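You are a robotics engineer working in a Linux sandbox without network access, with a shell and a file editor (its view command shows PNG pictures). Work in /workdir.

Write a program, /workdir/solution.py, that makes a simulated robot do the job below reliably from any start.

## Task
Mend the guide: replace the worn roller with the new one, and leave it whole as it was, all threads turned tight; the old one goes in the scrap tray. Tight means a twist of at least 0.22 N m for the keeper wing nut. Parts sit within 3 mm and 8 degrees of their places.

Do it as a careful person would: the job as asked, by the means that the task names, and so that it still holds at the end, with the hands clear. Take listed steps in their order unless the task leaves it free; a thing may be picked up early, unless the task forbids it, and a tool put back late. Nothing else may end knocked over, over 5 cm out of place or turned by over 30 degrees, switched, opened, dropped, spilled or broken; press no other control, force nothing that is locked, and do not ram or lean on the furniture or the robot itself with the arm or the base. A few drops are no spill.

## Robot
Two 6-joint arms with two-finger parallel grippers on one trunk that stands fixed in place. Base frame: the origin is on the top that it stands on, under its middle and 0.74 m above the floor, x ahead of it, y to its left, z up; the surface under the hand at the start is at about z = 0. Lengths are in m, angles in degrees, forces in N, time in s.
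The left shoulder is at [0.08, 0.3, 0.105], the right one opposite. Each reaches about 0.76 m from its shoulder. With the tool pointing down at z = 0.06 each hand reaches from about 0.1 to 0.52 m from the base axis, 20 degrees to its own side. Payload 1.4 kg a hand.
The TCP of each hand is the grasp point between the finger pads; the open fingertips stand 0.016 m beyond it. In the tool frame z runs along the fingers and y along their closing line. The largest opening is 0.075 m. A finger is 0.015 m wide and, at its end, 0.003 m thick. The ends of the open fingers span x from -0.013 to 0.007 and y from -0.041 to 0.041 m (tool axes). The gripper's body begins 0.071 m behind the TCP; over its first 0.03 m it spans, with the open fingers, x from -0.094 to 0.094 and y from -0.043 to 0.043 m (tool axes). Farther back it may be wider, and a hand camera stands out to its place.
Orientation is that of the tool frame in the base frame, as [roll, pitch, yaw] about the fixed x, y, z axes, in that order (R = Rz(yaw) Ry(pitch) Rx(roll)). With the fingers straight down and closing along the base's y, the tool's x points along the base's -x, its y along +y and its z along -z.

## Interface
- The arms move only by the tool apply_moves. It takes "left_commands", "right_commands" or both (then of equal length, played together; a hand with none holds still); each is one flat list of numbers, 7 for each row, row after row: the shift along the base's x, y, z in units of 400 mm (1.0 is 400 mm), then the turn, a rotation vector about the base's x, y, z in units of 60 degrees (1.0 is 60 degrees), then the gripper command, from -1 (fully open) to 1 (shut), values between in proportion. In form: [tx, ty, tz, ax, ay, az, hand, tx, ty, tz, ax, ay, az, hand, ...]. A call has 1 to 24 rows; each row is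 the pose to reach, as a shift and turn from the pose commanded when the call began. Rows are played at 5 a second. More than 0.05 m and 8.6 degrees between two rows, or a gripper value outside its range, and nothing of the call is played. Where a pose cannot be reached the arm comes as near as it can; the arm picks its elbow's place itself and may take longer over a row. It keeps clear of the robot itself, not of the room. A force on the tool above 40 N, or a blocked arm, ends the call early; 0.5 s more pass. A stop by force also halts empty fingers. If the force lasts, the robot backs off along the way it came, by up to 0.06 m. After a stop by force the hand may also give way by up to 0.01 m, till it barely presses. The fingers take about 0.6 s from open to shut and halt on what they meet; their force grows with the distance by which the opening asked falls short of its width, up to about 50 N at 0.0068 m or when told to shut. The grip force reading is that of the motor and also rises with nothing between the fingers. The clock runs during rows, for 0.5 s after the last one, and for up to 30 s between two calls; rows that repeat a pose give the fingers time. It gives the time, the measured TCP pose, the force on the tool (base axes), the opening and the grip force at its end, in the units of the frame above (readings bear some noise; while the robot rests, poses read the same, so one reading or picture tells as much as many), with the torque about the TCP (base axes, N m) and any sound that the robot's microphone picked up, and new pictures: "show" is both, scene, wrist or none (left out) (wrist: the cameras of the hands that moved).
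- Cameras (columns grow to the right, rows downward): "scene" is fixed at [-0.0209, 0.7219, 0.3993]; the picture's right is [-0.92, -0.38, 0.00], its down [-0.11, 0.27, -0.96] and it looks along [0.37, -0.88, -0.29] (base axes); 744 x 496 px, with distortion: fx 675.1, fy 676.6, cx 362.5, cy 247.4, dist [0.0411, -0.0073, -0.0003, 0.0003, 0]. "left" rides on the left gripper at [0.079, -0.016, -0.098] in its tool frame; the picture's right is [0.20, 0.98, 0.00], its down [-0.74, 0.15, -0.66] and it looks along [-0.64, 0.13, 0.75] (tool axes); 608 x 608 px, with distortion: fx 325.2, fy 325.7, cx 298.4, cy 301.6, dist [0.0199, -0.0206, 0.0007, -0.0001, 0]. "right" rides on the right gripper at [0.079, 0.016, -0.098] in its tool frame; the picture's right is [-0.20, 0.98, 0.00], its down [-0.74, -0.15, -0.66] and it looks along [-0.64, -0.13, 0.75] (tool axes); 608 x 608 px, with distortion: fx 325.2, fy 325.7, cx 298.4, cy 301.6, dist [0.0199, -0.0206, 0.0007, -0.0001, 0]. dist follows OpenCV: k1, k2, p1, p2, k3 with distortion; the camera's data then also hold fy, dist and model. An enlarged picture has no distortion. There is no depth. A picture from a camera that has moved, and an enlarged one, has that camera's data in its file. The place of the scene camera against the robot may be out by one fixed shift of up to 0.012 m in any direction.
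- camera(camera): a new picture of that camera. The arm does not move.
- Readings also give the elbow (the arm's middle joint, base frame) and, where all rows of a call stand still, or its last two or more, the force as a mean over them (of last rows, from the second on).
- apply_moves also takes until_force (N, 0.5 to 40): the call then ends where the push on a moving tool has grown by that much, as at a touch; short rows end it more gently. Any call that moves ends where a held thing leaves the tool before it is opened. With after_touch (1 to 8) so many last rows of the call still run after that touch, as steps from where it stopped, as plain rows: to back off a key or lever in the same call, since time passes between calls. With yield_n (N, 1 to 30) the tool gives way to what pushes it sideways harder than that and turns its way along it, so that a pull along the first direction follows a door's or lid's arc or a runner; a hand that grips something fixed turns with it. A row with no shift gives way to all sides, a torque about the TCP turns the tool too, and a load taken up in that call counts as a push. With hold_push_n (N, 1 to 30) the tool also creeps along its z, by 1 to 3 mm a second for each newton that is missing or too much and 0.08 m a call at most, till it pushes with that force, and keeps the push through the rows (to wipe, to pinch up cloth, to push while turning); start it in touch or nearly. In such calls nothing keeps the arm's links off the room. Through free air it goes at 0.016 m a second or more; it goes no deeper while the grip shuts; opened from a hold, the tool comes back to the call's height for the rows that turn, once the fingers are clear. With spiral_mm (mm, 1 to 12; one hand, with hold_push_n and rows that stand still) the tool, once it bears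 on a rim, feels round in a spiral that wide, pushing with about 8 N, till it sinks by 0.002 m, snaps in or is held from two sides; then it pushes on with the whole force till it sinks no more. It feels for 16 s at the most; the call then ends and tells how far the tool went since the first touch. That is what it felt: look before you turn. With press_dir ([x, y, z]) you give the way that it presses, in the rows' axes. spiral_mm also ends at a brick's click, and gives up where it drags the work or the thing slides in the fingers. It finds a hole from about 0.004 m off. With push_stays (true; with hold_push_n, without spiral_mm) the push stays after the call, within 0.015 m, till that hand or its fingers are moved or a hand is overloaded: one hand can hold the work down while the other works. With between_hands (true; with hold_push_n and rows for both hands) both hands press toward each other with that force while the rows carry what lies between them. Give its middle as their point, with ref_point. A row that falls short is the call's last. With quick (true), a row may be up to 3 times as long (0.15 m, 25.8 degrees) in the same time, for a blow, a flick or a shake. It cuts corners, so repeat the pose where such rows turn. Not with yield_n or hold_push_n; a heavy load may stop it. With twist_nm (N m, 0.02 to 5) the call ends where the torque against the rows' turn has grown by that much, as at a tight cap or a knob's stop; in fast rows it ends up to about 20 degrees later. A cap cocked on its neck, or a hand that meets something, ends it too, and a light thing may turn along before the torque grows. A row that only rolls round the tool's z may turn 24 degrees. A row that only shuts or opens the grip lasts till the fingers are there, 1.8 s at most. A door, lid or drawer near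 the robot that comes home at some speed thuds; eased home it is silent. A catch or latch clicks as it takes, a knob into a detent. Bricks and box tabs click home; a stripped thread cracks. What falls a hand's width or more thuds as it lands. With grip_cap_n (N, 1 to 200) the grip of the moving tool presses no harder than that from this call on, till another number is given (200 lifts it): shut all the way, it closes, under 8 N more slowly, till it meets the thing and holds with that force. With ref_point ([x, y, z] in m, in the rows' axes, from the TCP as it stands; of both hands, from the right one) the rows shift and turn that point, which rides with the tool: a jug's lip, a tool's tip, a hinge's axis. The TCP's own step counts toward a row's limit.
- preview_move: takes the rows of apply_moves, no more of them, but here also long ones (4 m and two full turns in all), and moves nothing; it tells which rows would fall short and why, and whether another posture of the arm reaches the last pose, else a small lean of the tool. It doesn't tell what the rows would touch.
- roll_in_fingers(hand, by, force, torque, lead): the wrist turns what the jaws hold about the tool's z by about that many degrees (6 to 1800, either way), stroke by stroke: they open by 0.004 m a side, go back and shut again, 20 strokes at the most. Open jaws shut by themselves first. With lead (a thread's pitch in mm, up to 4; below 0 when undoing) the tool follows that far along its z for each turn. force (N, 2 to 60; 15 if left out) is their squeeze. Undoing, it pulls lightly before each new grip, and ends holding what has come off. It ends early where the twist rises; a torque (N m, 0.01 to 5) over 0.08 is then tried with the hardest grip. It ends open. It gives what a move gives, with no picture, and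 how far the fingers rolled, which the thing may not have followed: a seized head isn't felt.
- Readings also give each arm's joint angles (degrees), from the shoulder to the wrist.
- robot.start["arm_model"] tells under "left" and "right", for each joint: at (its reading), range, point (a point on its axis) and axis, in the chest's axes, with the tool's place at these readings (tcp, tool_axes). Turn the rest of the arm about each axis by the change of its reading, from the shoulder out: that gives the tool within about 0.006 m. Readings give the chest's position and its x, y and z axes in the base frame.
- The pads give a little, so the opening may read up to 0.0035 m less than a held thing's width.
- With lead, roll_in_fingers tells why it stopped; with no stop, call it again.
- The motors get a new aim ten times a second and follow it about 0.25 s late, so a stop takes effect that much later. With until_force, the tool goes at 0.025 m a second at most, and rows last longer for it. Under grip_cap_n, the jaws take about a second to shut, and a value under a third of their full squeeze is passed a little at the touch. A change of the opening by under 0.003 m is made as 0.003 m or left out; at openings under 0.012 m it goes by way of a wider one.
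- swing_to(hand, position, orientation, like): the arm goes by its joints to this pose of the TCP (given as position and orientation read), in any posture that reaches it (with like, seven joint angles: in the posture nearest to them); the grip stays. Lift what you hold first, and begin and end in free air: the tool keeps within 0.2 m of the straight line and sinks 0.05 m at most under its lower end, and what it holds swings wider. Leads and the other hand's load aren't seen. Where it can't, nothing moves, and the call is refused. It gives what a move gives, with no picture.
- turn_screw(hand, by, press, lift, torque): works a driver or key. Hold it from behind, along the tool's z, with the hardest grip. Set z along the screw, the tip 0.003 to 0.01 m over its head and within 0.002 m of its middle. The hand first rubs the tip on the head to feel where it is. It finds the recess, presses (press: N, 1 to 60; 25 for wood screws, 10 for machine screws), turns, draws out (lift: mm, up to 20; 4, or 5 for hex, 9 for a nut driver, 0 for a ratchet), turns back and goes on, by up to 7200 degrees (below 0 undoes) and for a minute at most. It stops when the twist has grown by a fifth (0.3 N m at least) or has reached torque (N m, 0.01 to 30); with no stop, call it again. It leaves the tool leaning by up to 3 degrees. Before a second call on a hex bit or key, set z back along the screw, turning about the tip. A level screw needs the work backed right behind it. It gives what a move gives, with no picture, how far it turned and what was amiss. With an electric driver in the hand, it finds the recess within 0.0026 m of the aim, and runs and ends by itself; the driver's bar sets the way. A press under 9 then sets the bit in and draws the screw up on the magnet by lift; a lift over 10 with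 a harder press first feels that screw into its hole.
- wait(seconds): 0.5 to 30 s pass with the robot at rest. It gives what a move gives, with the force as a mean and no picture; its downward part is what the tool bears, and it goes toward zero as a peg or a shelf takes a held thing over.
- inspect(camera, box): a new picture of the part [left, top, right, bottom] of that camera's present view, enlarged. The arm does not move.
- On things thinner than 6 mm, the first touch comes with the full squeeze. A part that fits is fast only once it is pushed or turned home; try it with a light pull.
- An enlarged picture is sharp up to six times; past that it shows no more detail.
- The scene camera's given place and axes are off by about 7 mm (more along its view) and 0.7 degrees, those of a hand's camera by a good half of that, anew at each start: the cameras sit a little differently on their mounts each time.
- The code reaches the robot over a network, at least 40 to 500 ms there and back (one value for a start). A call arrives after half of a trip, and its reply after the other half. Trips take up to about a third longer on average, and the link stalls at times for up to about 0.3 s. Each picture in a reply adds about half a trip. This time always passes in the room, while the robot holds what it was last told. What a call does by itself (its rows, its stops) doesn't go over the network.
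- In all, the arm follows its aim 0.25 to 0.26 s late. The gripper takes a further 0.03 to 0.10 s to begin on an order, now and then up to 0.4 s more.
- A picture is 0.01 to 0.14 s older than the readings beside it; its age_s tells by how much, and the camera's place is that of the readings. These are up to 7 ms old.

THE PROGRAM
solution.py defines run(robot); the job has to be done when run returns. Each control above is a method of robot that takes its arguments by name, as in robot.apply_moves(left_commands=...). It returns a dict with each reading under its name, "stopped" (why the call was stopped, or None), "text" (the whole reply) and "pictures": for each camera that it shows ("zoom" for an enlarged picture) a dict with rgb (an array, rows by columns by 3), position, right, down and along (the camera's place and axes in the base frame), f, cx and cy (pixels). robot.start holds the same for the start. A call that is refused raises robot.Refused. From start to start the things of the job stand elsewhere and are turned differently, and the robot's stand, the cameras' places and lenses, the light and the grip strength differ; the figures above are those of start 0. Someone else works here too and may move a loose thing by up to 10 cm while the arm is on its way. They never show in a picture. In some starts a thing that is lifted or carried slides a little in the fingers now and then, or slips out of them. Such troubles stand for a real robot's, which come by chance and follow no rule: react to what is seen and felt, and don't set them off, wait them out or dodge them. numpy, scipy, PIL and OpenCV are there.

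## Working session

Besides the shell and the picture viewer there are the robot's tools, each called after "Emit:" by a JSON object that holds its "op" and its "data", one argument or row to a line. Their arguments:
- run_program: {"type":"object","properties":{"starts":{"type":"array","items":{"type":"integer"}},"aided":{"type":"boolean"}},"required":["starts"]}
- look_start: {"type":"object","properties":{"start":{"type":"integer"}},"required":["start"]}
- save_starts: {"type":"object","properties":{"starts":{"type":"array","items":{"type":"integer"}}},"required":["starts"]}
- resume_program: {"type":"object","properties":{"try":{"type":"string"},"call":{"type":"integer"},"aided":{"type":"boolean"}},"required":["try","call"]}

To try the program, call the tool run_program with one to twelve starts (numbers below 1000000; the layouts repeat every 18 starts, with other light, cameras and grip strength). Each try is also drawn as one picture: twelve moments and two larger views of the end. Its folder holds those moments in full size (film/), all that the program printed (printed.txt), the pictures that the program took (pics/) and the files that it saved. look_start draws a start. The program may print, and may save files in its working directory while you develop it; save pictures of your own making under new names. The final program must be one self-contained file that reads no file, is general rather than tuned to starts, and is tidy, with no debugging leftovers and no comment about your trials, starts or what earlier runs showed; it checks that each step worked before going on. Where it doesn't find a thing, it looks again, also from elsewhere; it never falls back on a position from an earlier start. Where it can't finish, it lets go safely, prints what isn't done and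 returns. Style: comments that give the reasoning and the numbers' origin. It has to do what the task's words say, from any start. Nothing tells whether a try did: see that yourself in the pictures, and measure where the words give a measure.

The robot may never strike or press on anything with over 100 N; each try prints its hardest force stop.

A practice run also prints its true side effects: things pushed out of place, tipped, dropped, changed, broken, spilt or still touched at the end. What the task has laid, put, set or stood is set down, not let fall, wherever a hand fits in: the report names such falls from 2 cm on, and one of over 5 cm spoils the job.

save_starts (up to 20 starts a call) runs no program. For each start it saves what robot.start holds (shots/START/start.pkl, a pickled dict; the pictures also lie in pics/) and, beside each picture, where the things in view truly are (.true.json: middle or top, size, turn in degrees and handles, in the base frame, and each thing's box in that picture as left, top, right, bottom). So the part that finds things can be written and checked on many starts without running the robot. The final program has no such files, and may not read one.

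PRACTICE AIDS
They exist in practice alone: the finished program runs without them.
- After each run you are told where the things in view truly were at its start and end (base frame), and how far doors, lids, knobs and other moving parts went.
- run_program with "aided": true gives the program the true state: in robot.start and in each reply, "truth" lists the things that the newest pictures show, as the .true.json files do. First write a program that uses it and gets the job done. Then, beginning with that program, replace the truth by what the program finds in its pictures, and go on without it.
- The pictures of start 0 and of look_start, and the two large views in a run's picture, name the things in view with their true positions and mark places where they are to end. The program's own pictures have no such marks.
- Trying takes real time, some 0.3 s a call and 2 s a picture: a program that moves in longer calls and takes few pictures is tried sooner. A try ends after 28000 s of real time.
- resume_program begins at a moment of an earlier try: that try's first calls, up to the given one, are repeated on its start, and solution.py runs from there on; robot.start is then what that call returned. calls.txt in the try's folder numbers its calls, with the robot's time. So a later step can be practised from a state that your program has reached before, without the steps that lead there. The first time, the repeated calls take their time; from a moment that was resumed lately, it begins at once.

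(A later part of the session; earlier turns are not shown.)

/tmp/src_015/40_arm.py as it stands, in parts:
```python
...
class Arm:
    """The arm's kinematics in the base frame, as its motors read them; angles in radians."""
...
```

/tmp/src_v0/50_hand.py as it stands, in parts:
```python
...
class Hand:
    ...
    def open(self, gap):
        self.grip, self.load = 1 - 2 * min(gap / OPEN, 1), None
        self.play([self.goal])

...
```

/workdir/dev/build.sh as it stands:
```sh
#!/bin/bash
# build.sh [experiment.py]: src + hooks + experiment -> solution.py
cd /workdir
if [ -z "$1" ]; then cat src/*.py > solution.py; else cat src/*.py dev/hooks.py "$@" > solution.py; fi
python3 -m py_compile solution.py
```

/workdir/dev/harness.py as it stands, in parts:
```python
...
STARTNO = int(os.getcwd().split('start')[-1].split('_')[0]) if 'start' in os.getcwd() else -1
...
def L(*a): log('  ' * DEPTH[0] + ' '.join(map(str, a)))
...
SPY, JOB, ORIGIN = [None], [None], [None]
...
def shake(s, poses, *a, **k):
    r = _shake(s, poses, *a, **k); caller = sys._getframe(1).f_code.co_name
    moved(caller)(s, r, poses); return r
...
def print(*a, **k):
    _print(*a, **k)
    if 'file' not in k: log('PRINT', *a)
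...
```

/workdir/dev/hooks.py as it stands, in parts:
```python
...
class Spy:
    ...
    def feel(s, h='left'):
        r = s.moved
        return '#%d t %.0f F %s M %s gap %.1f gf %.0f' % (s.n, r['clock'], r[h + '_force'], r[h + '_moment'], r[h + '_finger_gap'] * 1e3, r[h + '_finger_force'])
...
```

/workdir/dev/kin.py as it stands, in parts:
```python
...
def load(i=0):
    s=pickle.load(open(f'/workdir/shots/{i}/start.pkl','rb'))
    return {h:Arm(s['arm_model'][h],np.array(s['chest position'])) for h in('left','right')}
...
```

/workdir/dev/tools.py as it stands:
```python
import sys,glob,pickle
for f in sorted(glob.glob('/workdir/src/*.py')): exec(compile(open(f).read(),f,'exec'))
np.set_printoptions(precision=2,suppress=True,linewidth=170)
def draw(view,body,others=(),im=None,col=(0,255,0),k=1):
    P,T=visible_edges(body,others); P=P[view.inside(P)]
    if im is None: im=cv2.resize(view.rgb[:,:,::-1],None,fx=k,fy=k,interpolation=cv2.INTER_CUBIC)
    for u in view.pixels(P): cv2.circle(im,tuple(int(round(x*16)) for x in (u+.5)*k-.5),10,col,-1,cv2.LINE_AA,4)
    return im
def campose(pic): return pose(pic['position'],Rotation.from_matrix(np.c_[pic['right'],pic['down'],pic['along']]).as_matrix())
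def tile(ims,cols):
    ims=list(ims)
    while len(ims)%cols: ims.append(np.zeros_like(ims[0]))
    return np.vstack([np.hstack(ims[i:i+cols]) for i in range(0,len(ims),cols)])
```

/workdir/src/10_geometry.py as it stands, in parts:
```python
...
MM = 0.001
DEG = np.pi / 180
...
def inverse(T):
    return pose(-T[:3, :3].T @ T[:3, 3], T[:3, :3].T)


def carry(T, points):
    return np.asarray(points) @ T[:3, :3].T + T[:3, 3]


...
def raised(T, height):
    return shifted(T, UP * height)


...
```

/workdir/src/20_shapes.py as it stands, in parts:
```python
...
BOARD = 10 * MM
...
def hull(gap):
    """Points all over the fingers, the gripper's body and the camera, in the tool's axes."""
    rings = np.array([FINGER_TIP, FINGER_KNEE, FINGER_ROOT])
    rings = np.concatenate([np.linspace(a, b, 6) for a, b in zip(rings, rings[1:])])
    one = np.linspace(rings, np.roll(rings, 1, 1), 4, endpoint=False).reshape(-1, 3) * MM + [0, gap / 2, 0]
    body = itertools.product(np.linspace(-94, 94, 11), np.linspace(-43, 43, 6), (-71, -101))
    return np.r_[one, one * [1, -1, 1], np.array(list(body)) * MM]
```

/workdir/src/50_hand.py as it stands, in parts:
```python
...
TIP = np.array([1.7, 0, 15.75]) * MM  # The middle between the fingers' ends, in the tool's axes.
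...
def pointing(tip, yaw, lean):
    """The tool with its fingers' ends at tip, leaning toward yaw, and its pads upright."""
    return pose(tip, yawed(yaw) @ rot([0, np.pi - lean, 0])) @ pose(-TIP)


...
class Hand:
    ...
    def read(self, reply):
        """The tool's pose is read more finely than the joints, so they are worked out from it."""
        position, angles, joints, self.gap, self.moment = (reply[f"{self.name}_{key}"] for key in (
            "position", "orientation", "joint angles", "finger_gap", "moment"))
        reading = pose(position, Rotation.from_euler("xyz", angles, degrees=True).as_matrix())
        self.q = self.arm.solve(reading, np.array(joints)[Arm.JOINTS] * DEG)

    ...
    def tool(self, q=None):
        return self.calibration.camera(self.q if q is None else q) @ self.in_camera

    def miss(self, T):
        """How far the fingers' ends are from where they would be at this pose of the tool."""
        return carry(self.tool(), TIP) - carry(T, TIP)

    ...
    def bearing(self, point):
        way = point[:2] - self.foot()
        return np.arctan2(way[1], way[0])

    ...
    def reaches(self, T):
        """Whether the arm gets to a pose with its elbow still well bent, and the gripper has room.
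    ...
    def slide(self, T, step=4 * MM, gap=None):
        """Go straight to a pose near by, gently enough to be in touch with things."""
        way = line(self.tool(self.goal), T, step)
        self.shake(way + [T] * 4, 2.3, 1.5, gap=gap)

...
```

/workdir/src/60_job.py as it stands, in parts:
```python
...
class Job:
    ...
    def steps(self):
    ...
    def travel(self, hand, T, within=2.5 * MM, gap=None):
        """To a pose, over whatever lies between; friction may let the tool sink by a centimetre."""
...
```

View /workdir/runs/016_start14/film.png

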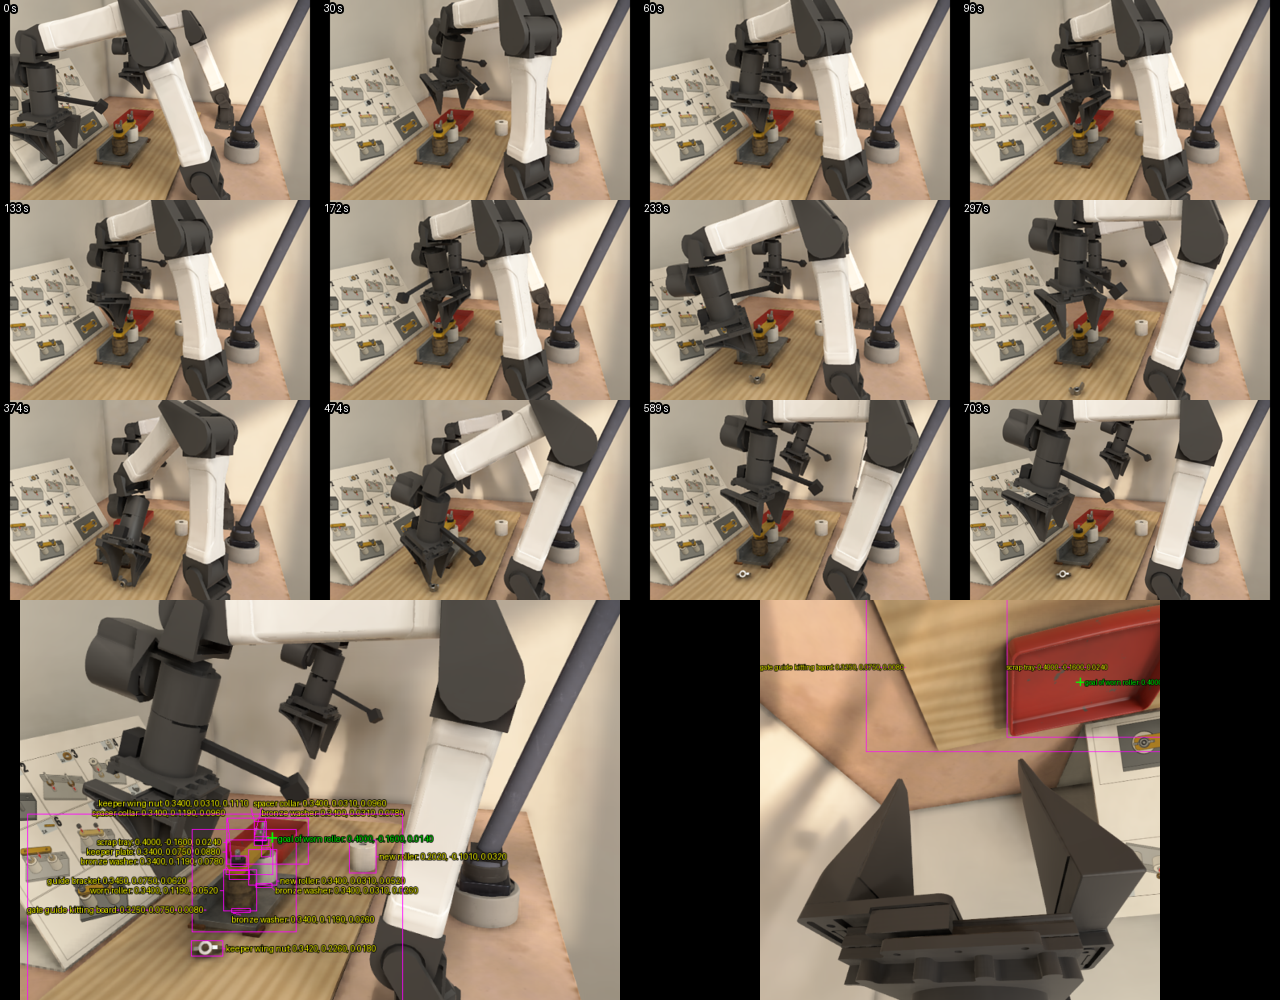

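```bash
cd /workdir && python3 - <<'E'
exec(open('/workdir/dev/tools.py').read())
st=pickle.load(open('/workdir/shots/0/start.pkl','rb'))
a=Arm(st,'left')
print(a.low/DEG,a.high/DEG,a.zero/DEG)
print(carry(inverse(a.home),a.points)/MM); print(a.axes@a.home[:3,:3])
E
grep -v "so far" runs/016_start2/log.txt | awk '/=== 5 regain/{p=1} p' | grep -E "fit nut|pick rows|TURN_UP|PRINT|PICK|slide|SET_DOWN" | awk '/SEARCH/{next} {sub(/^ +/,""); print}' | grep -v -E "fit nut #[0-9]+ 0\.[0-4]" | cut -c1-200 | head -40
```

```text
[-148.  -88.    2.  -88.    2. -118.] [173. 118. 175.  88. 178. 118.] [ 0.57 25.4  73.6  81.68 89.46  0.82]
[[ 336.92    7.67   64.6 ]
 [ 317.41    7.     23.47]
 [ 207.01    3.17 -216.36]
 [ -44.01   -0.64 -240.25]
 [ -83.5    -0.52 -166.32]
 [ -44.03    0.08 -130.95]]
[[-0.01  0.01  1.  ]
 [-0.01  1.   -0.01]
 [-0.01  1.   -0.01]
 [-0.01  1.   -0.01]
 [-1.   -0.01 -0.  ]
 [ 0.    0.   -1.  ]]
fit nut #121 0.52 v0.7 moved [2.5 -1.7 2.5 | 4.8 7.9 -13.8] (47.3 90.4 12.5 yaw 155.1 tilt 9.2) true mid [-88.0 155.0 18.0] yaw -60 tilt 126 err [136.7 -65.7 5.4]
fit nut #121 0.53 v1.0 moved [1.3 0.3 2.9 | 5.8 -10.9 -3.4] (-81.9 159.2 21.9 yaw 118.3 tilt 102.3) true mid [-88.0 155.0 18.0] yaw -60 tilt 126 err [-2.9 -1.6 1.6]
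fit nut #121 0.54 v0.4 moved [-7.1 -9.9 -0.6 | 2.7 4.0 4.4] (128.7 -44.0 18.4 yaw -26.5 tilt 89.5) true mid [0.0 -44.0 111.0] yaw -90 tilt 0 err [133.6 9.9 -92.5]
fit nut #121 0.55 v0.2 moved [1.9 -13.4 3.7 | -1.9 -2.0 1.7] (-0.1 45.6 34.6 yaw -34.5 tilt 90.4) true mid [0.0 -44.0 111.0] yaw -90 tilt 0 err [6.2 98.7 -76.5]
fit nut #121 0.59 v1.0 moved [0.5 -2.2 -2.2 | -3.8 0.6 -1.9] (-79.9 159.3 21.5 yaw 121.9 tilt 121.4) true mid [-88.0 155.0 18.0] yaw -60 tilt 126 err [0.3 -0.9 -2.3]
fit nut #121 0.50 v0.8 moved [1.2 -2.3 0.5 | -0.6 -0.9 8.2] (40.2 88.9 24.2 yaw -3.0 tilt 124.5) true mid [-88.0 155.0 18.0] yaw -60 tilt 126 err [128.8 -57.1 -0.0]
fit nut #122 0.70 v1.0 moved [-0.8 0.3 4.6 | 4.8 -1.8 -1.3] (-80.7 159.6 26.0 yaw 120.6 tilt 125.5) true mid [-88.0 155.0 18.0] yaw -60 tilt 126 err [-0.5 0.1 1.7]
fit nut #125 0.69 v1.0 moved [0.8 -0.0 -0.1 | -0.0 -0.0 -0.1] (-79.9 159.6 26.0 yaw 120.4 tilt 125.5) true mid [-88.0 155.0 18.0] yaw -60 tilt 126 err [0.3 0.1 1.6]
PICK #125 t331 left wing nut
fit nut #128 0.79 v1.0 moved [0.5 -1.5 -0.7 | -0.1 -0.2 0.1] (-79.4 158.1 25.3 yaw 120.6 tilt 125.6) true mid [-88.0 155.0 18.0] yaw -60 tilt 126 err [0.9 -1.4 0.8]
slide tip [-87.1 154.2 16.1] miss [0.0 0.6 2.3 | 0.1 -0.3 -0.3] #129 t 344 F [-1.0, 1.0, 2.4] M [0.05, 0.05, -0.02] gap 54.0 gf 0
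pick rows 0 yaw 30.4 lag [0.9 -0.4 2.3 | 0.1 -0.7 -0.1] #132 t 351 F [-0.6, -1.3, 0.7] M [0.04, 0.02, -0.03] gap 38.9 gf 54 
TURN_UP #132 t351 left
SET_DOWN #132 t351 left (-75.0 180.0 18.9 yaw 156.4 tilt 91.0)
fit nut #134 0.85 v1.0 moved [-0.2 -0.1 0.4 | -0.1 -0.0 -0.1] (-74.9 179.9 35.5 yaw 156.4 tilt 91.2) true mid [-79.0 171.0 36.0] yaw -24 tilt 91 err [-0.3 -1.2 -0.7]
slide tip [-79.9 169.5 16.0] miss [-0.4 0.3 6.3 | 0.1 -0.3 -0.3] #135 t 360 F [-0.5, 0.9, 6.1] M [0.06, -0.02, -0.02] gap 38.9 gf 54
slide tip [-79.7 170.1 37.6] miss [0.2 0.2 -2.1 | 0.2 -0.1 0.1] #137 t 364 F [0.6, -0.1, -0.3] M [-0.04, -0.03, 0.03] gap 52.6 gf 0
fit nut #138 0.82 v1.0 moved [2.6 -1.4 -0.2 | 7.1 18.5 0.2] (-72.8 178.9 18.7 yaw 156.4 tilt 90.0) true mid [-76.0 170.0 19.0] yaw -24 tilt 90 err [-1.2 -1.2 -0.3]
PICK #138 t364 left wing nut
fit nut #141 0.77 v1.0 moved [0.6 -0.4 3.1 | 0.3 0.2 -0.4] (-72.2 178.6 21.8 yaw 156.1 tilt 90.3) true mid [-76.0 170.0 19.0] yaw -24 tilt 90 err [-0.7 -1.5 2.8]
slide tip [-78.5 172.0 26.6] miss [-1.9 3.4 9.9 | 0.9 0.7 0.3] #142 t 378 F [-2.4, 1.8, 6.6] M [-0.58, 0.09, -0.1] gap 52.6 gf 0
pick rows 0 yaw -114.6 lag [0.9 1.3 9.7 | 1.0 0.4 -0.6] #145 t 386 F [-0.9, -0.3, 4.8] M [-0.54, 0.26, -0.08] gap 0.0 gf 41 
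PRINT Noticed that the fingers missed the wing nut.
slide tip [-73.9 168.1 135.7] miss [1.5 -2.0 -3.9 | -7.5 -4.0 -5.7] #147 t 393 F [-1.2, -0.7, -1.4] M [-0.03, 0.03, 0.03] gap 14.0 gf 0
PICK #147 t393 left wing nut
fit nut #149 0.79 v0.9 moved [11.3 5.8 0.2 | -12.3 -38.4 11.0] (-60.9 184.4 22.0 yaw 167.6 tilt 90.5) true mid [-64.0 174.0 19.0] yaw -12 tilt 90 err [0.7 -0.4 2.9]
PICK #149 t398 left wing nut
fit nut #151 0.72 v1.0 moved [-0.6 0.4 -0.3 | -0.2 -0.1 -0.1] (-61.6 184.8 21.7 yaw 167.6 tilt 90.3) true mid [-64.0 174.0 19.0] yaw -12 tilt 90 err [0.1 0.0 2.6]
slide tip [-64.3 175.2 24.0] miss [-0.4 1.1 7.4 | 0.0 0.2 0.1] #152 t 406 F [-1.2, 0.6, 4.9] M [-0.61, -0.08, -0.17] gap 54.0 gf 0
pick rows 0 yaw -102.7 lag [1.2 2.1 9.1 | 0.8 -0.7 -0.4] #155 t 414 F [-1.4, -1.4, 2.1] M [0.01, 0.01, -0.01] gap 26.6 gf 54 
PRINT Noticed that the fingers missed the wing nut.
slide tip [-61.6 172.1 134.7] miss [0.1 -2.2 -3.6 | -7.5 -6.0 -5.5] #157 t 420 F [0.7, -0.2, -0.1] M [0.0, 0.02, 0.02] gap 40.7 gf 0
PICK #157 t420 left wing nut
fit nut #159 0.70 v1.0 moved [-2.1 1.7 -0.2 | -0.0 0.0 -1.8] (-63.7 186.5 21.5 yaw 165.9 tilt 90.2) true mid [-66.0 176.0 19.0] yaw -14 tilt 90 err [-0.4 -0.2 2.5]
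slide tip [-65.4 175.7 22.6] miss [1.0 -0.1 6.2 | -0.6 -0.6 0.5] #160 t 428 F [0.6, 1.3, 3.5] M [-0.45, -0.09, -0.01] gap 54.4 gf 0
pick rows 0 yaw -104.5 lag [2.2 2.5 9.8 | 1.1 -0.9 -0.5] #163 t 435 F [-0.5, -0.2, 4.1] M [0.03, 0.03, 0.04] gap 26.6 gf 54 
PRINT Noticed that the fingers missed the wing nut.
slide tip [-62.7 174.4 133.9] miss [0.7 -1.7 -4.5 | -6.7 -5.3 -5.0] #165 t 441 F [0.4, -0.2, 0.1] M [-0.03, 0.03, 0.01] gap 40.7 gf 0
PICK #165 t441 left wing nut
fit nut #167 0.70 v1.0 moved [-0.8 2.5 0.1 | 0.0 0.0 -1.2] (-64.5 189.0 21.6 yaw 164.7 tilt 90.3) true mid [-67.0 178.0 19.0] yaw -15 tilt 90 err [-0.3 0.4 2.5]
```

```bash
cd /workdir && for s in 4 14; do echo "--- $s"; grep -v "so far" runs/016_start$s/log.txt | grep -B9 "PRINT.*slipped" | sed -E 's/^ +//' | cut -c1-210; done; echo; grep -v "so far" runs/016_start14/log.txt | awk '/=== 7 regain/{p=1} /=== 8/{p=0} p' | grep -E "pick rows|TURN_UP|PRINT|SET_DOWN|fit nut #[0-9]+ 0\.[7-9]" | sed -E 's/^ +//; s/moved \[[^]]*\]//' | cut -c1-170; cat > dev/p4.py <<'E'
def plan(job):
    S = job.steps()
    def envelope():
        h = job.left
        spot = np.array([-0.08, 0.24, BOARD]); ahead = h.bearing(spot)
        for lean in ((-30, -36, -42, -50, -60), (36, 42, 50, 58, 66))[STARTNO % 2]:
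            # wrist always on the side away from the guide
            yaw = -90 * DEG if lean > 0 else 90 * DEG
            gap = (54 * MM, 20 * MM)[STARTNO // 2 % 2]
            T = pointing(spot, yaw, lean * DEG)
            z0 = BOARD - carry(T, hull(gap))[:, 2].min()
            z = z0 + 0.03
            L('LEAN', lean, 'gap', gap, 'model contact at tip z %.1f' % ((BOARD + z0) / MM), h.reaches(raised(T, z)))
            job.travel(h, raised(T, z), gap=gap)
            while z > -0.006:
                z -= 0.005
                h.shake([raised(T, z)] * 6, 2.3, 1.5)
                if h.miss(raised(T, z))[2] > 5 * MM: break
            L('CONTACT', lean, 'tip z %.1f' % (carry(h.tool(), TIP)[2] / MM), 'lean %.1f' % (np.arccos(-h.tool()[2, 2]) / DEG), SPY[0].feel('left'))
            h.slide(raised(T, z + 0.04), 10 * MM)
    return [S[0], ('envelope', envelope)]
E
dev/build.sh dev/harness.py dev/p4.py
```

```text
--- 4
fit nut #121 0.81 v1.0 moved [1.5 -0.5 -0.3 | 0.8 0.2 0.2] (-80.3 164.9 20.2 yaw 106.3 tilt 90.1) true mid [-92.0 162.0 19.0] yaw -74 tilt 90 err [1.1 -0.2 1.2]
slide tip [-91.1 162.3 16.3] miss [-0.2 0.5 1.1 | 0.1 -0.1 -0.1] #122 t 349 F [0.1, -1.5, 1.3] M [0.01, 0.0, 0.0] gap 54.8 gf 0
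pick rows 0 yaw 16.2 lag [-0.1 0.6 1.1 | 0.2 -0.1 -0.2] #123 t 350 F [-0.7, -0.1, 0.1] M [0.04, -0.01, 0.03] gap 37.6 gf 59 
LIFT #123 t350 left wing nut
TURN_UP #123 t350 left
SET_DOWN #123 t350 left (-60.0 180.0 10.6 yaw 7.9 tilt 4.0)
settle tip [-59.3 175.3 36.3] miss [1.6 -0.2 -0.9 | 0.1 -0.4 0.2] #125 t 358 F [0.5, -0.2, -1.0] M [0.0, -0.04, -0.03] gap 37.6 gf 59 sag [ 0.1  0.2  0.1 -0.3  0.1  0. ]
fit nut #126 0.83 v1.0 moved [-0.1 -0.3 -0.6 | -0.3 -0.8 0.4] (-58.6 179.5 25.0 yaw 8.6 tilt 4.1) true mid [-60.0 180.0 34.0] yaw 9 tilt 5 err [1.0 -1.2 2.0]
! call 127 stopped in row 1 (left hand): the held thing left the tool; the commanded pose is now the measured one ['stopped in row 1 (left hand): the held thing left the tool; the commanded pose is now the meas
PRINT Noticed that the wing nut slipped out of the fingers.
--- 14
PICK #143 t366 left wing nut
settle tip [-65.0 170.7 41.6] miss [-0.1 -0.4 0.3 | 0.0 0.2 0.1] #144 t 371 F [-0.2, 0.2, -0.4] M [0.02, 0.0, -0.02] gap 52.8 gf 0 sag [-0.1  0.1 -0.1  0.  -0.1 -0.1]
fit nut #145 0.79 v1.0 moved [-1.4 -0.2 -0.4 | 0.3 0.4 0.0] (-64.2 181.7 20.0 yaw 169.5 tilt 90.5) true mid [-65.0 171.0 19.0] yaw 170 tilt 90 err [-1.2 -0.2 0.9]
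slide tip [-65.3 170.7 15.6] miss [0.9 -0.1 0.7 | -0.2 -0.0 0.3] #146 t 374 F [-1.1, -0.3, -0.6] M [0.0, -0.01, -0.01] gap 52.8 gf 0
pick rows 0 yaw 79.9 lag [0.2 0.1 1.2 | -0.0 0.2 0.3] #147 t 376 F [-0.8, -1.3, 3.7] M [-0.02, 0.05, 0.06] gap 36.7 gf 50 
LIFT #147 t376 left wing nut
TURN_UP #147 t376 left
SET_DOWN #147 t376 left (-60.0 180.0 11.5 yaw 9.0 tilt 10.5)
! call 148 stopped in row 3 (left hand): the held thing left the tool; the commanded pose is now the measured one ['stopped in row 3 (left hand): the held thing left the tool; the commanded pose is now the meas
PRINT Noticed that the wing nut slipped out of the fingers.

fit nut #132 0.74 v1.0  (-48.3 144.8 27.1 yaw 146.1 tilt 125.5) true mid [-51.0 136.0 18.0] yaw 146 tilt 126 err [-2.4 1.4 2.7]
fit nut #135 0.80 v1.0  (-46.7 140.7 26.0 yaw 145.7 tilt 126.0) true mid [-51.0 136.0 18.0] yaw 146 tilt 126 err [-0.7 -2.6 1.5]
pick rows 0 yaw 55.7 lag [0.1 0.7 1.2 | 0.3 0.1 0.2] #137 t 354 F [-1.1, 0.9, 0.4] M [-0.02, -0.02, 0.01] gap 38.8 gf 51 
TURN_UP #137 t354 left
SET_DOWN #137 t354 left (-60.0 180.0 18.9 yaw 169.7 tilt 91.9)
fit nut #139 0.84 v1.0  (-60.0 180.7 34.3 yaw 169.5 tilt 92.0) true mid [-63.0 169.0 33.0] yaw 169 tilt 92 err [1.0 0.9 0.9]
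fit nut #143 0.81 v1.0  (-62.9 181.9 20.3 yaw 169.5 tilt 90.3) true mid [-65.0 171.0 19.0] yaw 170 tilt 90 err [0.2 0.1 1.3]
fit nut #145 0.79 v1.0  (-64.2 181.7 20.0 yaw 169.5 tilt 90.5) true mid [-65.0 171.0 19.0] yaw 170 tilt 90 err [-1.2 -0.2 0.9]
pick rows 0 yaw 79.9 lag [0.2 0.1 1.2 | -0.0 0.2 0.3] #147 t 376 F [-0.8, -1.3, 3.7] M [-0.02, 0.05, 0.06] gap 36.7 gf 50 
TURN_UP #147 t376 left
SET_DOWN #147 t376 left (-60.0 180.0 11.5 yaw 9.0 tilt 10.5)
PRINT Noticed that the wing nut slipped out of the fingers.
fit nut #159 0.82 v0.1  (10.4 13.6 22.6 yaw 118.8 tilt 4.8) true mid [0.0 -44.0 111.0] yaw -90 tilt 0 err [9.5 57.6 -77.4]
fit nut #159 0.83 v1.0  (-73.4 199.1 21.1 yaw 3.3 tilt 89.2) true mid [-71.0 209.0 19.0] yaw -177 tilt 90 err [-3.1 1.0 2.3]
fit nut #160 0.73 v1.0  (-73.4 199.5 21.9 yaw 3.1 tilt 90.1) true mid [-71.0 209.0 19.0] yaw -177 tilt 90 err [-3.0 1.5 2.9]
fit nut #165 0.81 v1.0  (-72.5 201.6 19.5 yaw 3.3 tilt 90.2) true mid [-71.0 209.0 19.0] yaw -177 tilt 90 err [-2.1 3.6 0.5]
pick rows 0 yaw -86.6 lag [-0.4 -0.0 1.1 | -0.2 0.3 0.2] #168 t 434 F [-0.1, 0.8, 0.8] M [-0.01, 0.02, -0.03] gap 37.8 gf 51 
TURN_UP #168 t434 left
SET_DOWN #168 t434 left (-60.0 225.0 10.6 yaw -19.1 tilt 4.0)
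PRINT Noticed that the arm did not get to where it was sent.
TURN_UP #169 t438 left
SET_DOWN #169 t438 left (-60.0 210.0 11.2 yaw -22.5 tilt 8.0)
fit nut #174 0.78 v1.0  (-51.7 202.3 27.4 yaw -23.7 tilt 9.4) true mid [-51.0 202.0 37.0] yaw 156 tilt 11 err [-1.1 2.1 1.3]
fit nut #178 0.79 v1.0  (-48.5 198.0 11.5 yaw -25.1 tilt 1.1) true mid [-47.0 197.0 21.0] yaw 154 tilt 0 err [-1.4 0.9 1.5]
fit nut #184 0.77 v1.0  (-47.8 198.9 12.2 yaw -25.3 tilt 0.3) true mid [-47.0 197.0 21.0] yaw 154 tilt 0 err [-0.7 1.9 2.2]
pick rows 0 yaw -25.1 lag [-2.5 1.1 -1.4 | 0.1 0.3 0.2] #188 t 488 F [-0.1, -0.3, 0.3] M [-0.01, 0.0, -0.01] gap 17.7 gf 51 
```

Emit:
{"op": "run_program", "data": {
  "starts": [4,5,6,7],
  "aided": true
}}

```text
start 4: the program ran to its end; ended at 139 s after 51 calls; force stops 0; side effects: none; picture: runs/017_start4/film.png
truly, at the start (base frame, m): new roller middle [0.221, -0.152, 0.032], turned -36.0 degrees; new roller middle [0.34, 0.031, 0.052], turned -90.0 degrees; keeper plate middle [0.34, 0.075, 0.088], turned -90.0 degrees; spacer collar middle [0.34, 0.119, 0.096], turned -90.0 degrees; spacer collar middle [0.34, 0.031, 0.096], turned -90.0 degrees; keeper wing nut middle [0.34, 0.119, 0.111], turned -90.0 degrees; keeper wing nut middle [0.34, 0.031, 0.111], turned -90.0 degrees; worn roller middle [0.34, 0.119, 0.052], turned -90.0 degrees; guide scrap top [0.4, -0.16, 0.014], turned -90.0 degrees; scrap tray middle [0.4, -0.16, 0.024], turned -90.0 degrees; guide bracket middle [0.345, 0.075, 0.062], turned -90.0 degrees; gate guide kitting board middle [0.325, 0.075, 0.008], turned -90.0 degrees; guide leaflet middle [0.593, 0.059, 0.133], turned -91.0 degrees; green work t-shirt middle [0.293, 0.642, 0.044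], its own corners (two of the hem, then the upper outer ends) [[0.387, 0.65, 0.003], [0.283, 0.624, 0.002], [0.374, 0.771, 0.012], [0.362, 0.583, 0.001]], the middle of its top edge [0.183, 0.674, 0.005], 12% lying open
truly, at the end (base frame, m): bronze washer middle [0.34, 0.119, 0.078], turned -90.0 degrees; bronze washer middle [0.34, 0.031, 0.078], turned -90.0 degrees; new roller middle [0.221, -0.152, 0.032], turned -36.0 degrees; new roller middle [0.34, 0.031, 0.052], turned -90.0 degrees; keeper plate middle [0.34, 0.075, 0.088], turned -90.0 degrees; spacer collar middle [0.34, 0.119, 0.096], turned -90.0 degrees; spacer collar middle [0.34, 0.031, 0.096], turned -90.0 degrees; keeper wing nut middle [0.34, 0.119, 0.111], turned -90.0 degrees; keeper wing nut middle [0.34, 0.031, 0.111], turned -90.0 degrees; worn roller middle [0.34, 0.119, 0.052], turned -90.0 degrees; guide scrap top [0.4, -0.16, 0.014], turned -90.0 degrees; scrap tray middle [0.4, -0.16, 0.024], turned -90.0 degrees; gate guide kitting board middle [0.325, 0.075, 0.008], turned -90.0 degrees; guide bracket middle [0.345, 0.075, 0.062], turned -90.0 degrees; green work t-shirt middle [0.293, 0.642, 0.043], its own corners (two of the hem, then the upper outer ends) [[0.387, 0.65, 0.003], [0.283, 0.624, 0.002], [0.374, 0.771, 0.012], [0.362, 0.583, 0.001]], the middle of its top edge [0.183, 0.674, 0.005], 12% lying open; guide leaflet middle [0.593, 0.059, 0.133], turned -91.0 degrees

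start 5: the program ran to its end; ended at 190 s after 75 calls; force stops 0; side effects: none; picture: runs/017_start5/film.png
truly, at the start (base frame, m): bronze washer middle [0.34, 0.119, 0.026], turned -90.0 degrees; bronze washer middle [0.34, 0.031, 0.026], turned -90.0 degrees; bronze washer middle [0.34, 0.119, 0.078], turned -90.0 degrees; bronze washer middle [0.34, 0.031, 0.078], turned -90.0 degrees; new roller middle [0.214, -0.09, 0.032], turned -56.0 degrees; new roller middle [0.34, 0.031, 0.052], turned -90.0 degrees; keeper plate middle [0.34, 0.075, 0.088], turned -90.0 degrees; spacer collar middle [0.34, 0.119, 0.096], turned -90.0 degrees; spacer collar middle [0.34, 0.031, 0.096], turned -90.0 degrees; keeper wing nut middle [0.34, 0.119, 0.111], turned -90.0 degrees; keeper wing nut middle [0.34, 0.031, 0.111], turned -90.0 degrees; worn roller middle [0.34, 0.119, 0.052], turned -90.0 degrees; guide scrap top [0.4, -0.16, 0.014], turned -90.0 degrees; scrap tray middle [0.4, -0.16, 0.024], turned -90.0 degrees; guide bracket middle [0.345, 0.075, 0.062], turned -90.0 degrees; gate guide kitting board middle [0.325, 0.075, 0.008], turned -90.0 degrees
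truly, at the end (base frame, m): bronze washer middle [0.34, 0.119, 0.026], turned -90.0 degrees; bronze washer middle [0.34, 0.031, 0.026], turned -90.0 degrees; bronze washer middle [0.34, 0.119, 0.078], turned -90.0 degrees; bronze washer middle [0.34, 0.031, 0.078], turned -90.0 degrees; new roller middle [0.214, -0.09, 0.032], turned -56.0 degrees; new roller middle [0.34, 0.031, 0.052], turned -90.0 degrees; keeper plate middle [0.34, 0.075, 0.088], turned -90.0 degrees; spacer collar middle [0.34, 0.119, 0.096], turned -90.0 degrees; spacer collar middle [0.34, 0.031, 0.096], turned -90.0 degrees; keeper wing nut middle [0.34, 0.119, 0.111], turned -90.0 degrees; keeper wing nut middle [0.34, 0.031, 0.111], turned -90.0 degrees; worn roller middle [0.34, 0.119, 0.052], turned -90.0 degrees; guide scrap top [0.4, -0.16, 0.014], turned -90.0 degrees; scrap tray middle [0.4, -0.16, 0.024], turned -90.0 degrees; gate guide kitting board middle [0.325, 0.075, 0.008], turned -90.0 degrees; guide bracket middle [0.345, 0.075, 0.062], turned -90.0 degrees

start 6: the program ran to its end; ended at 144 s after 51 calls; force stops 0; side effects: none; picture: runs/017_start6/film.png
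truly, at the start (base frame, m): new roller middle [0.268, -0.079, 0.032], turned 137.0 degrees; new roller middle [0.34, 0.031, 0.052], turned -90.0 degrees; keeper plate middle [0.34, 0.075, 0.088], turned -90.0 degrees; spacer collar middle [0.34, 0.119, 0.096], turned -90.0 degrees; spacer collar middle [0.34, 0.031, 0.096], turned -90.0 degrees; keeper wing nut middle [0.34, 0.119, 0.111], turned -90.0 degrees; keeper wing nut middle [0.34, 0.031, 0.111], turned -90.0 degrees; worn roller middle [0.34, 0.119, 0.052], turned -90.0 degrees; guide scrap top [0.4, -0.16, 0.014], turned -90.0 degrees; scrap tray middle [0.4, -0.16, 0.024], turned -90.0 degrees; guide bracket middle [0.345, 0.075, 0.062], turned -90.0 degrees; gate guide kitting board middle [0.325, 0.075, 0.008], turned -90.0 degrees; guide leaflet middle [0.59, 0.075, 0.133], turned -90.0 degrees; green work t-shirt middle [0.293, 0.642, 0.044], its own corners (two of the hem, then the upper outer ends) [[0.387, 0.65, 0.003], [0.283, 0.624, 0.002], [0.374, 0.771, 0.012], [0.362, 0.583, 0.001]], the middle of its top edge [0.183, 0.674, 0.005], 12% lying open
truly, at the end (base frame, m): bronze washer middle [0.34, 0.119, 0.078], turned -90.0 degrees; bronze washer middle [0.34, 0.031, 0.078], turned -90.0 degrees; new roller middle [0.268, -0.079, 0.032], turned 137.0 degrees; new roller middle [0.34, 0.031, 0.052], turned -90.0 degrees; keeper plate middle [0.34, 0.075, 0.088], turned -90.0 degrees; spacer collar middle [0.34, 0.119, 0.096], turned -90.0 degrees; spacer collar middle [0.34, 0.031, 0.096], turned -90.0 degrees; keeper wing nut middle [0.34, 0.119, 0.111], turned -90.0 degrees; keeper wing nut middle [0.34, 0.031, 0.111], turned -90.0 degrees; worn roller middle [0.34, 0.119,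 0.052], turned -90.0 degrees; guide scrap top [0.4, -0.16, 0.014], turned -90.0 degrees; scrap tray middle [0.4, -0.16, 0.024], turned -90.0 degrees; gate guide kitting board middle [0.325, 0.075, 0.008], turned -90.0 degrees; guide bracket middle [0.345, 0.075, 0.062], turned -90.0 degrees; green work t-shirt middle [0.293, 0.642, 0.043], its own corners (two of the hem, then the upper outer ends) [[0.387, 0.65, 0.003], [0.283, 0.624, 0.002], [0.374, 0.771, 0.012], [0.362, 0.583, 0.001]], the middle of its top edge [0.183, 0.674, 0.005], 12% lying open; guide leaflet middle [0.59, 0.075, 0.133], turned -90.0 degrees

start 7: the program ran to its end; ended at 184 s after 75 calls; force stops 0; side effects: none; picture: runs/017_start7/film.png
truly, at the start (base frame, m): bronze washer middle [0.34, 0.119, 0.026], turned -90.0 degrees; bronze washer middle [0.34, 0.031, 0.026], turned -90.0 degrees; bronze washer middle [0.34, 0.119, 0.078], turned -90.0 degrees; bronze washer middle [0.34, 0.031, 0.078], turned -90.0 degrees; new roller middle [0.268, -0.141, 0.032], turned -21.0 degrees; new roller middle [0.34, 0.031, 0.052], turned -90.0 degrees; keeper plate middle [0.34, 0.075, 0.088], turned -90.0 degrees; spacer collar middle [0.34, 0.119, 0.096], turned -90.0 degrees; spacer collar middle [0.34, 0.031, 0.096], turned -90.0 degrees; keeper wing nut middle [0.34, 0.119, 0.111], turned -90.0 degrees; keeper wing nut middle [0.34, 0.031, 0.111], turned -90.0 degrees; worn roller middle [0.34, 0.119, 0.052], turned -90.0 degrees; guide scrap top [0.4, -0.16, 0.014], turned -90.0 degrees; scrap tray middle [0.4, -0.16, 0.024], turned -90.0 degrees; guide bracket middle [0.345, 0.075, 0.062], turned -90.0 degrees; gate guide kitting board middle [0.325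, 0.075, 0.008], turned -90.0 degrees
truly, at the end (base frame, m): bronze washer middle [0.34, 0.031, 0.026], turned -90.0 degrees; bronze washer middle [0.34, 0.119, 0.078], turned -90.0 degrees; bronze washer middle [0.34, 0.031, 0.078], turned -90.0 degrees; new roller middle [0.268, -0.141, 0.032], turned -21.0 degrees; new roller middle [0.34, 0.031, 0.052], turned -90.0 degrees; keeper plate middle [0.34, 0.075, 0.088], turned -90.0 degrees; spacer collar middle [0.34, 0.119, 0.096], turned -90.0 degrees; spacer collar middle [0.34, 0.031, 0.096], turned -90.0 degrees; keeper wing nut middle [0.34, 0.119, 0.111], turned -90.0 degrees; keeper wing nut middle [0.34, 0.031, 0.111], turned -90.0 degrees; worn roller middle [0.34, 0.119, 0.052], turned -90.0 degrees; guide scrap top [0.4, -0.16, 0.014], turned -90.0 degrees; scrap tray middle [0.4, -0.16, 0.024], turned -90.0 degrees; gate guide kitting board middle [0.325, 0.075, 0.008], turned -90.0 degrees; guide bracket middle [0.345, 0.075, 0.062], turned -90.0 degrees; green work t-shirt middle [0.293, 0.642, 0.044], its own corners (two of the hem, then the upper outer ends) [[0.387, 0.65, 0.003], [0.283, 0.624, 0.002], [0.374, 0.771, 0.012], [0.362, 0.583, 0.001]], the middle of its top edge [0.183, 0.674, 0.005], 12% lying open
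```

```bash
cd /workdir && for s in 4 6 5 7; do echo "--- $s"; grep -E "LEAN|CONTACT|! call|PRINT" runs/017_start$s/log.txt | grep -v "so far" | sed -E 's/^ +//' | cut -c1-170; done
```

```text
--- 4
LEAN -30 gap 0.054 model contact at tip z 12.9 True
CONTACT -30 tip z 17.1 lean 31.1 #20 t 59 F [-1.3, -1.6, 3.0] M [0.03, -0.06, -0.03] gap 53.9 gf 0
LEAN -36 gap 0.054 model contact at tip z 13.3 True
CONTACT -36 tip z 18.3 lean 37.5 #29 t 81 F [-0.7, -0.6, 3.0] M [0.02, -0.05, -0.03] gap 53.9 gf 0
LEAN -42 gap 0.054 model contact at tip z 13.7 True
CONTACT -42 tip z 25.3 lean 42.1 #36 t 99 F [-0.2, -0.4, 3.6] M [0.25, -0.06, 0.0] gap 53.9 gf 0
LEAN -50 gap 0.054 model contact at tip z 27.5 True
CONTACT -50 tip z 42.9 lean 50.5 #42 t 115 F [-0.1, -1.5, 1.5] M [0.19, -0.06, -0.03] gap 53.9 gf 0
LEAN -60 gap 0.054 model contact at tip z 49.5 False
CONTACT -60 tip z 61.4 lean 60.4 #50 t 136 F [-1.1, 1.5, 6.2] M [0.61, -0.13, 0.17] gap 53.9 gf 0
--- 6
LEAN -30 gap 0.02 model contact at tip z 12.9 True
CONTACT -30 tip z 14.7 lean 30.8 #20 t 61 F [-0.3, -0.5, 1.0] M [0.03, 0.04, 0.03] gap 20.1 gf 0
LEAN -36 gap 0.02 model contact at tip z 13.3 True
CONTACT -36 tip z 15.5 lean 37.3 #29 t 84 F [-0.6, 1.6, 2.3] M [-0.01, 0.1, -0.01] gap 20.1 gf 0
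LEAN -42 gap 0.02 model contact at tip z 13.7 True
CONTACT -42 tip z 24.8 lean 42.1 #36 t 103 F [0.7, -0.2, 5.0] M [0.51, 0.15, -0.09] gap 20.1 gf 0
LEAN -50 gap 0.02 model contact at tip z 27.5 True
CONTACT -50 tip z 41.3 lean 50.3 #43 t 122 F [0.4, 1.5, 4.4] M [0.57, 0.14, -0.11] gap 19.7 gf 0
LEAN -60 gap 0.02 model contact at tip z 49.5 False
CONTACT -60 tip z 60.5 lean 60.6 #50 t 141 F [-0.2, 0.8, 2.3] M [0.23, 0.07, -0.05] gap 20.1 gf 0
--- 5
LEAN 36 gap 0.054 model contact at tip z 12.9 False
CONTACT 36 tip z 12.6 lean 35.4 #21 t 59 F [-0.1, 2.0, 9.7] M [0.04, 0.27, -0.07] gap 53.9 gf 0
LEAN 42 gap 0.054 model contact at tip z 13.4 False
CONTACT 42 tip z 12.5 lean 38.9 #31 t 84 F [0.0, 1.8, 8.0] M [-0.06, 0.21, -0.05] gap 54.1 gf 0
LEAN 50 gap 0.054 model contact at tip z 24.9 False
CONTACT 50 tip z 13.4 lean 43.3 #43 t 113 F [-1.3, 1.6, 6.0] M [0.03, -0.12, 0.05] gap 53.9 gf 0
LEAN 58 gap 0.054 model contact at tip z 42.3 False
CONTACT 58 tip z 14.3 lean 48.4 #58 t 149 F [-0.5, -1.0, 5.0] M [-0.02, -0.17, -0.03] gap 54.1 gf 0
LEAN 66 gap 0.054 model contact at tip z 59.0 False
CONTACT 66 tip z 25.0 lean 56.9 #74 t 187 F [0.1, 0.7, 2.4] M [0.02, -0.05, 0.0] gap 53.9 gf 0
--- 7
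LEAN 36 gap 0.02 model contact at tip z 12.9 False
CONTACT 36 tip z 13.1 lean 35.0 #20 t 55 F [0.0, 1.3, 3.9] M [0.02, 0.06, 0.03] gap 20.1 gf 0
LEAN 42 gap 0.02 model contact at tip z 13.4 False
CONTACT 42 tip z 12.7 lean 38.4 #30 t 79 F [-2.0, 0.9, 8.5] M [-0.02, -0.06, 0.01] gap 19.9 gf 0
LEAN 50 gap 0.02 model contact at tip z 24.9 False
CONTACT 50 tip z 13.2 lean 42.6 #42 t 107 F [-2.0, 4.2, 7.5] M [0.01, -0.1, 0.05] gap 19.9 gf 0
LEAN 58 gap 0.02 model contact at tip z 42.3 False
CONTACT 58 tip z 14.1 lean 47.8 #57 t 142 F [-1.1, 0.0, 4.5] M [-0.02, -0.05, 0.04] gap 20.1 gf 0
LEAN 66 gap 0.02 model contact at tip z 59.0 False
CONTACT 66 tip z 20.2 lean 57.2 #74 t 181 F [-0.8, -1.0, 2.1] M [-0.02, -0.02, 0.01] gap 20.1 gf 0
```

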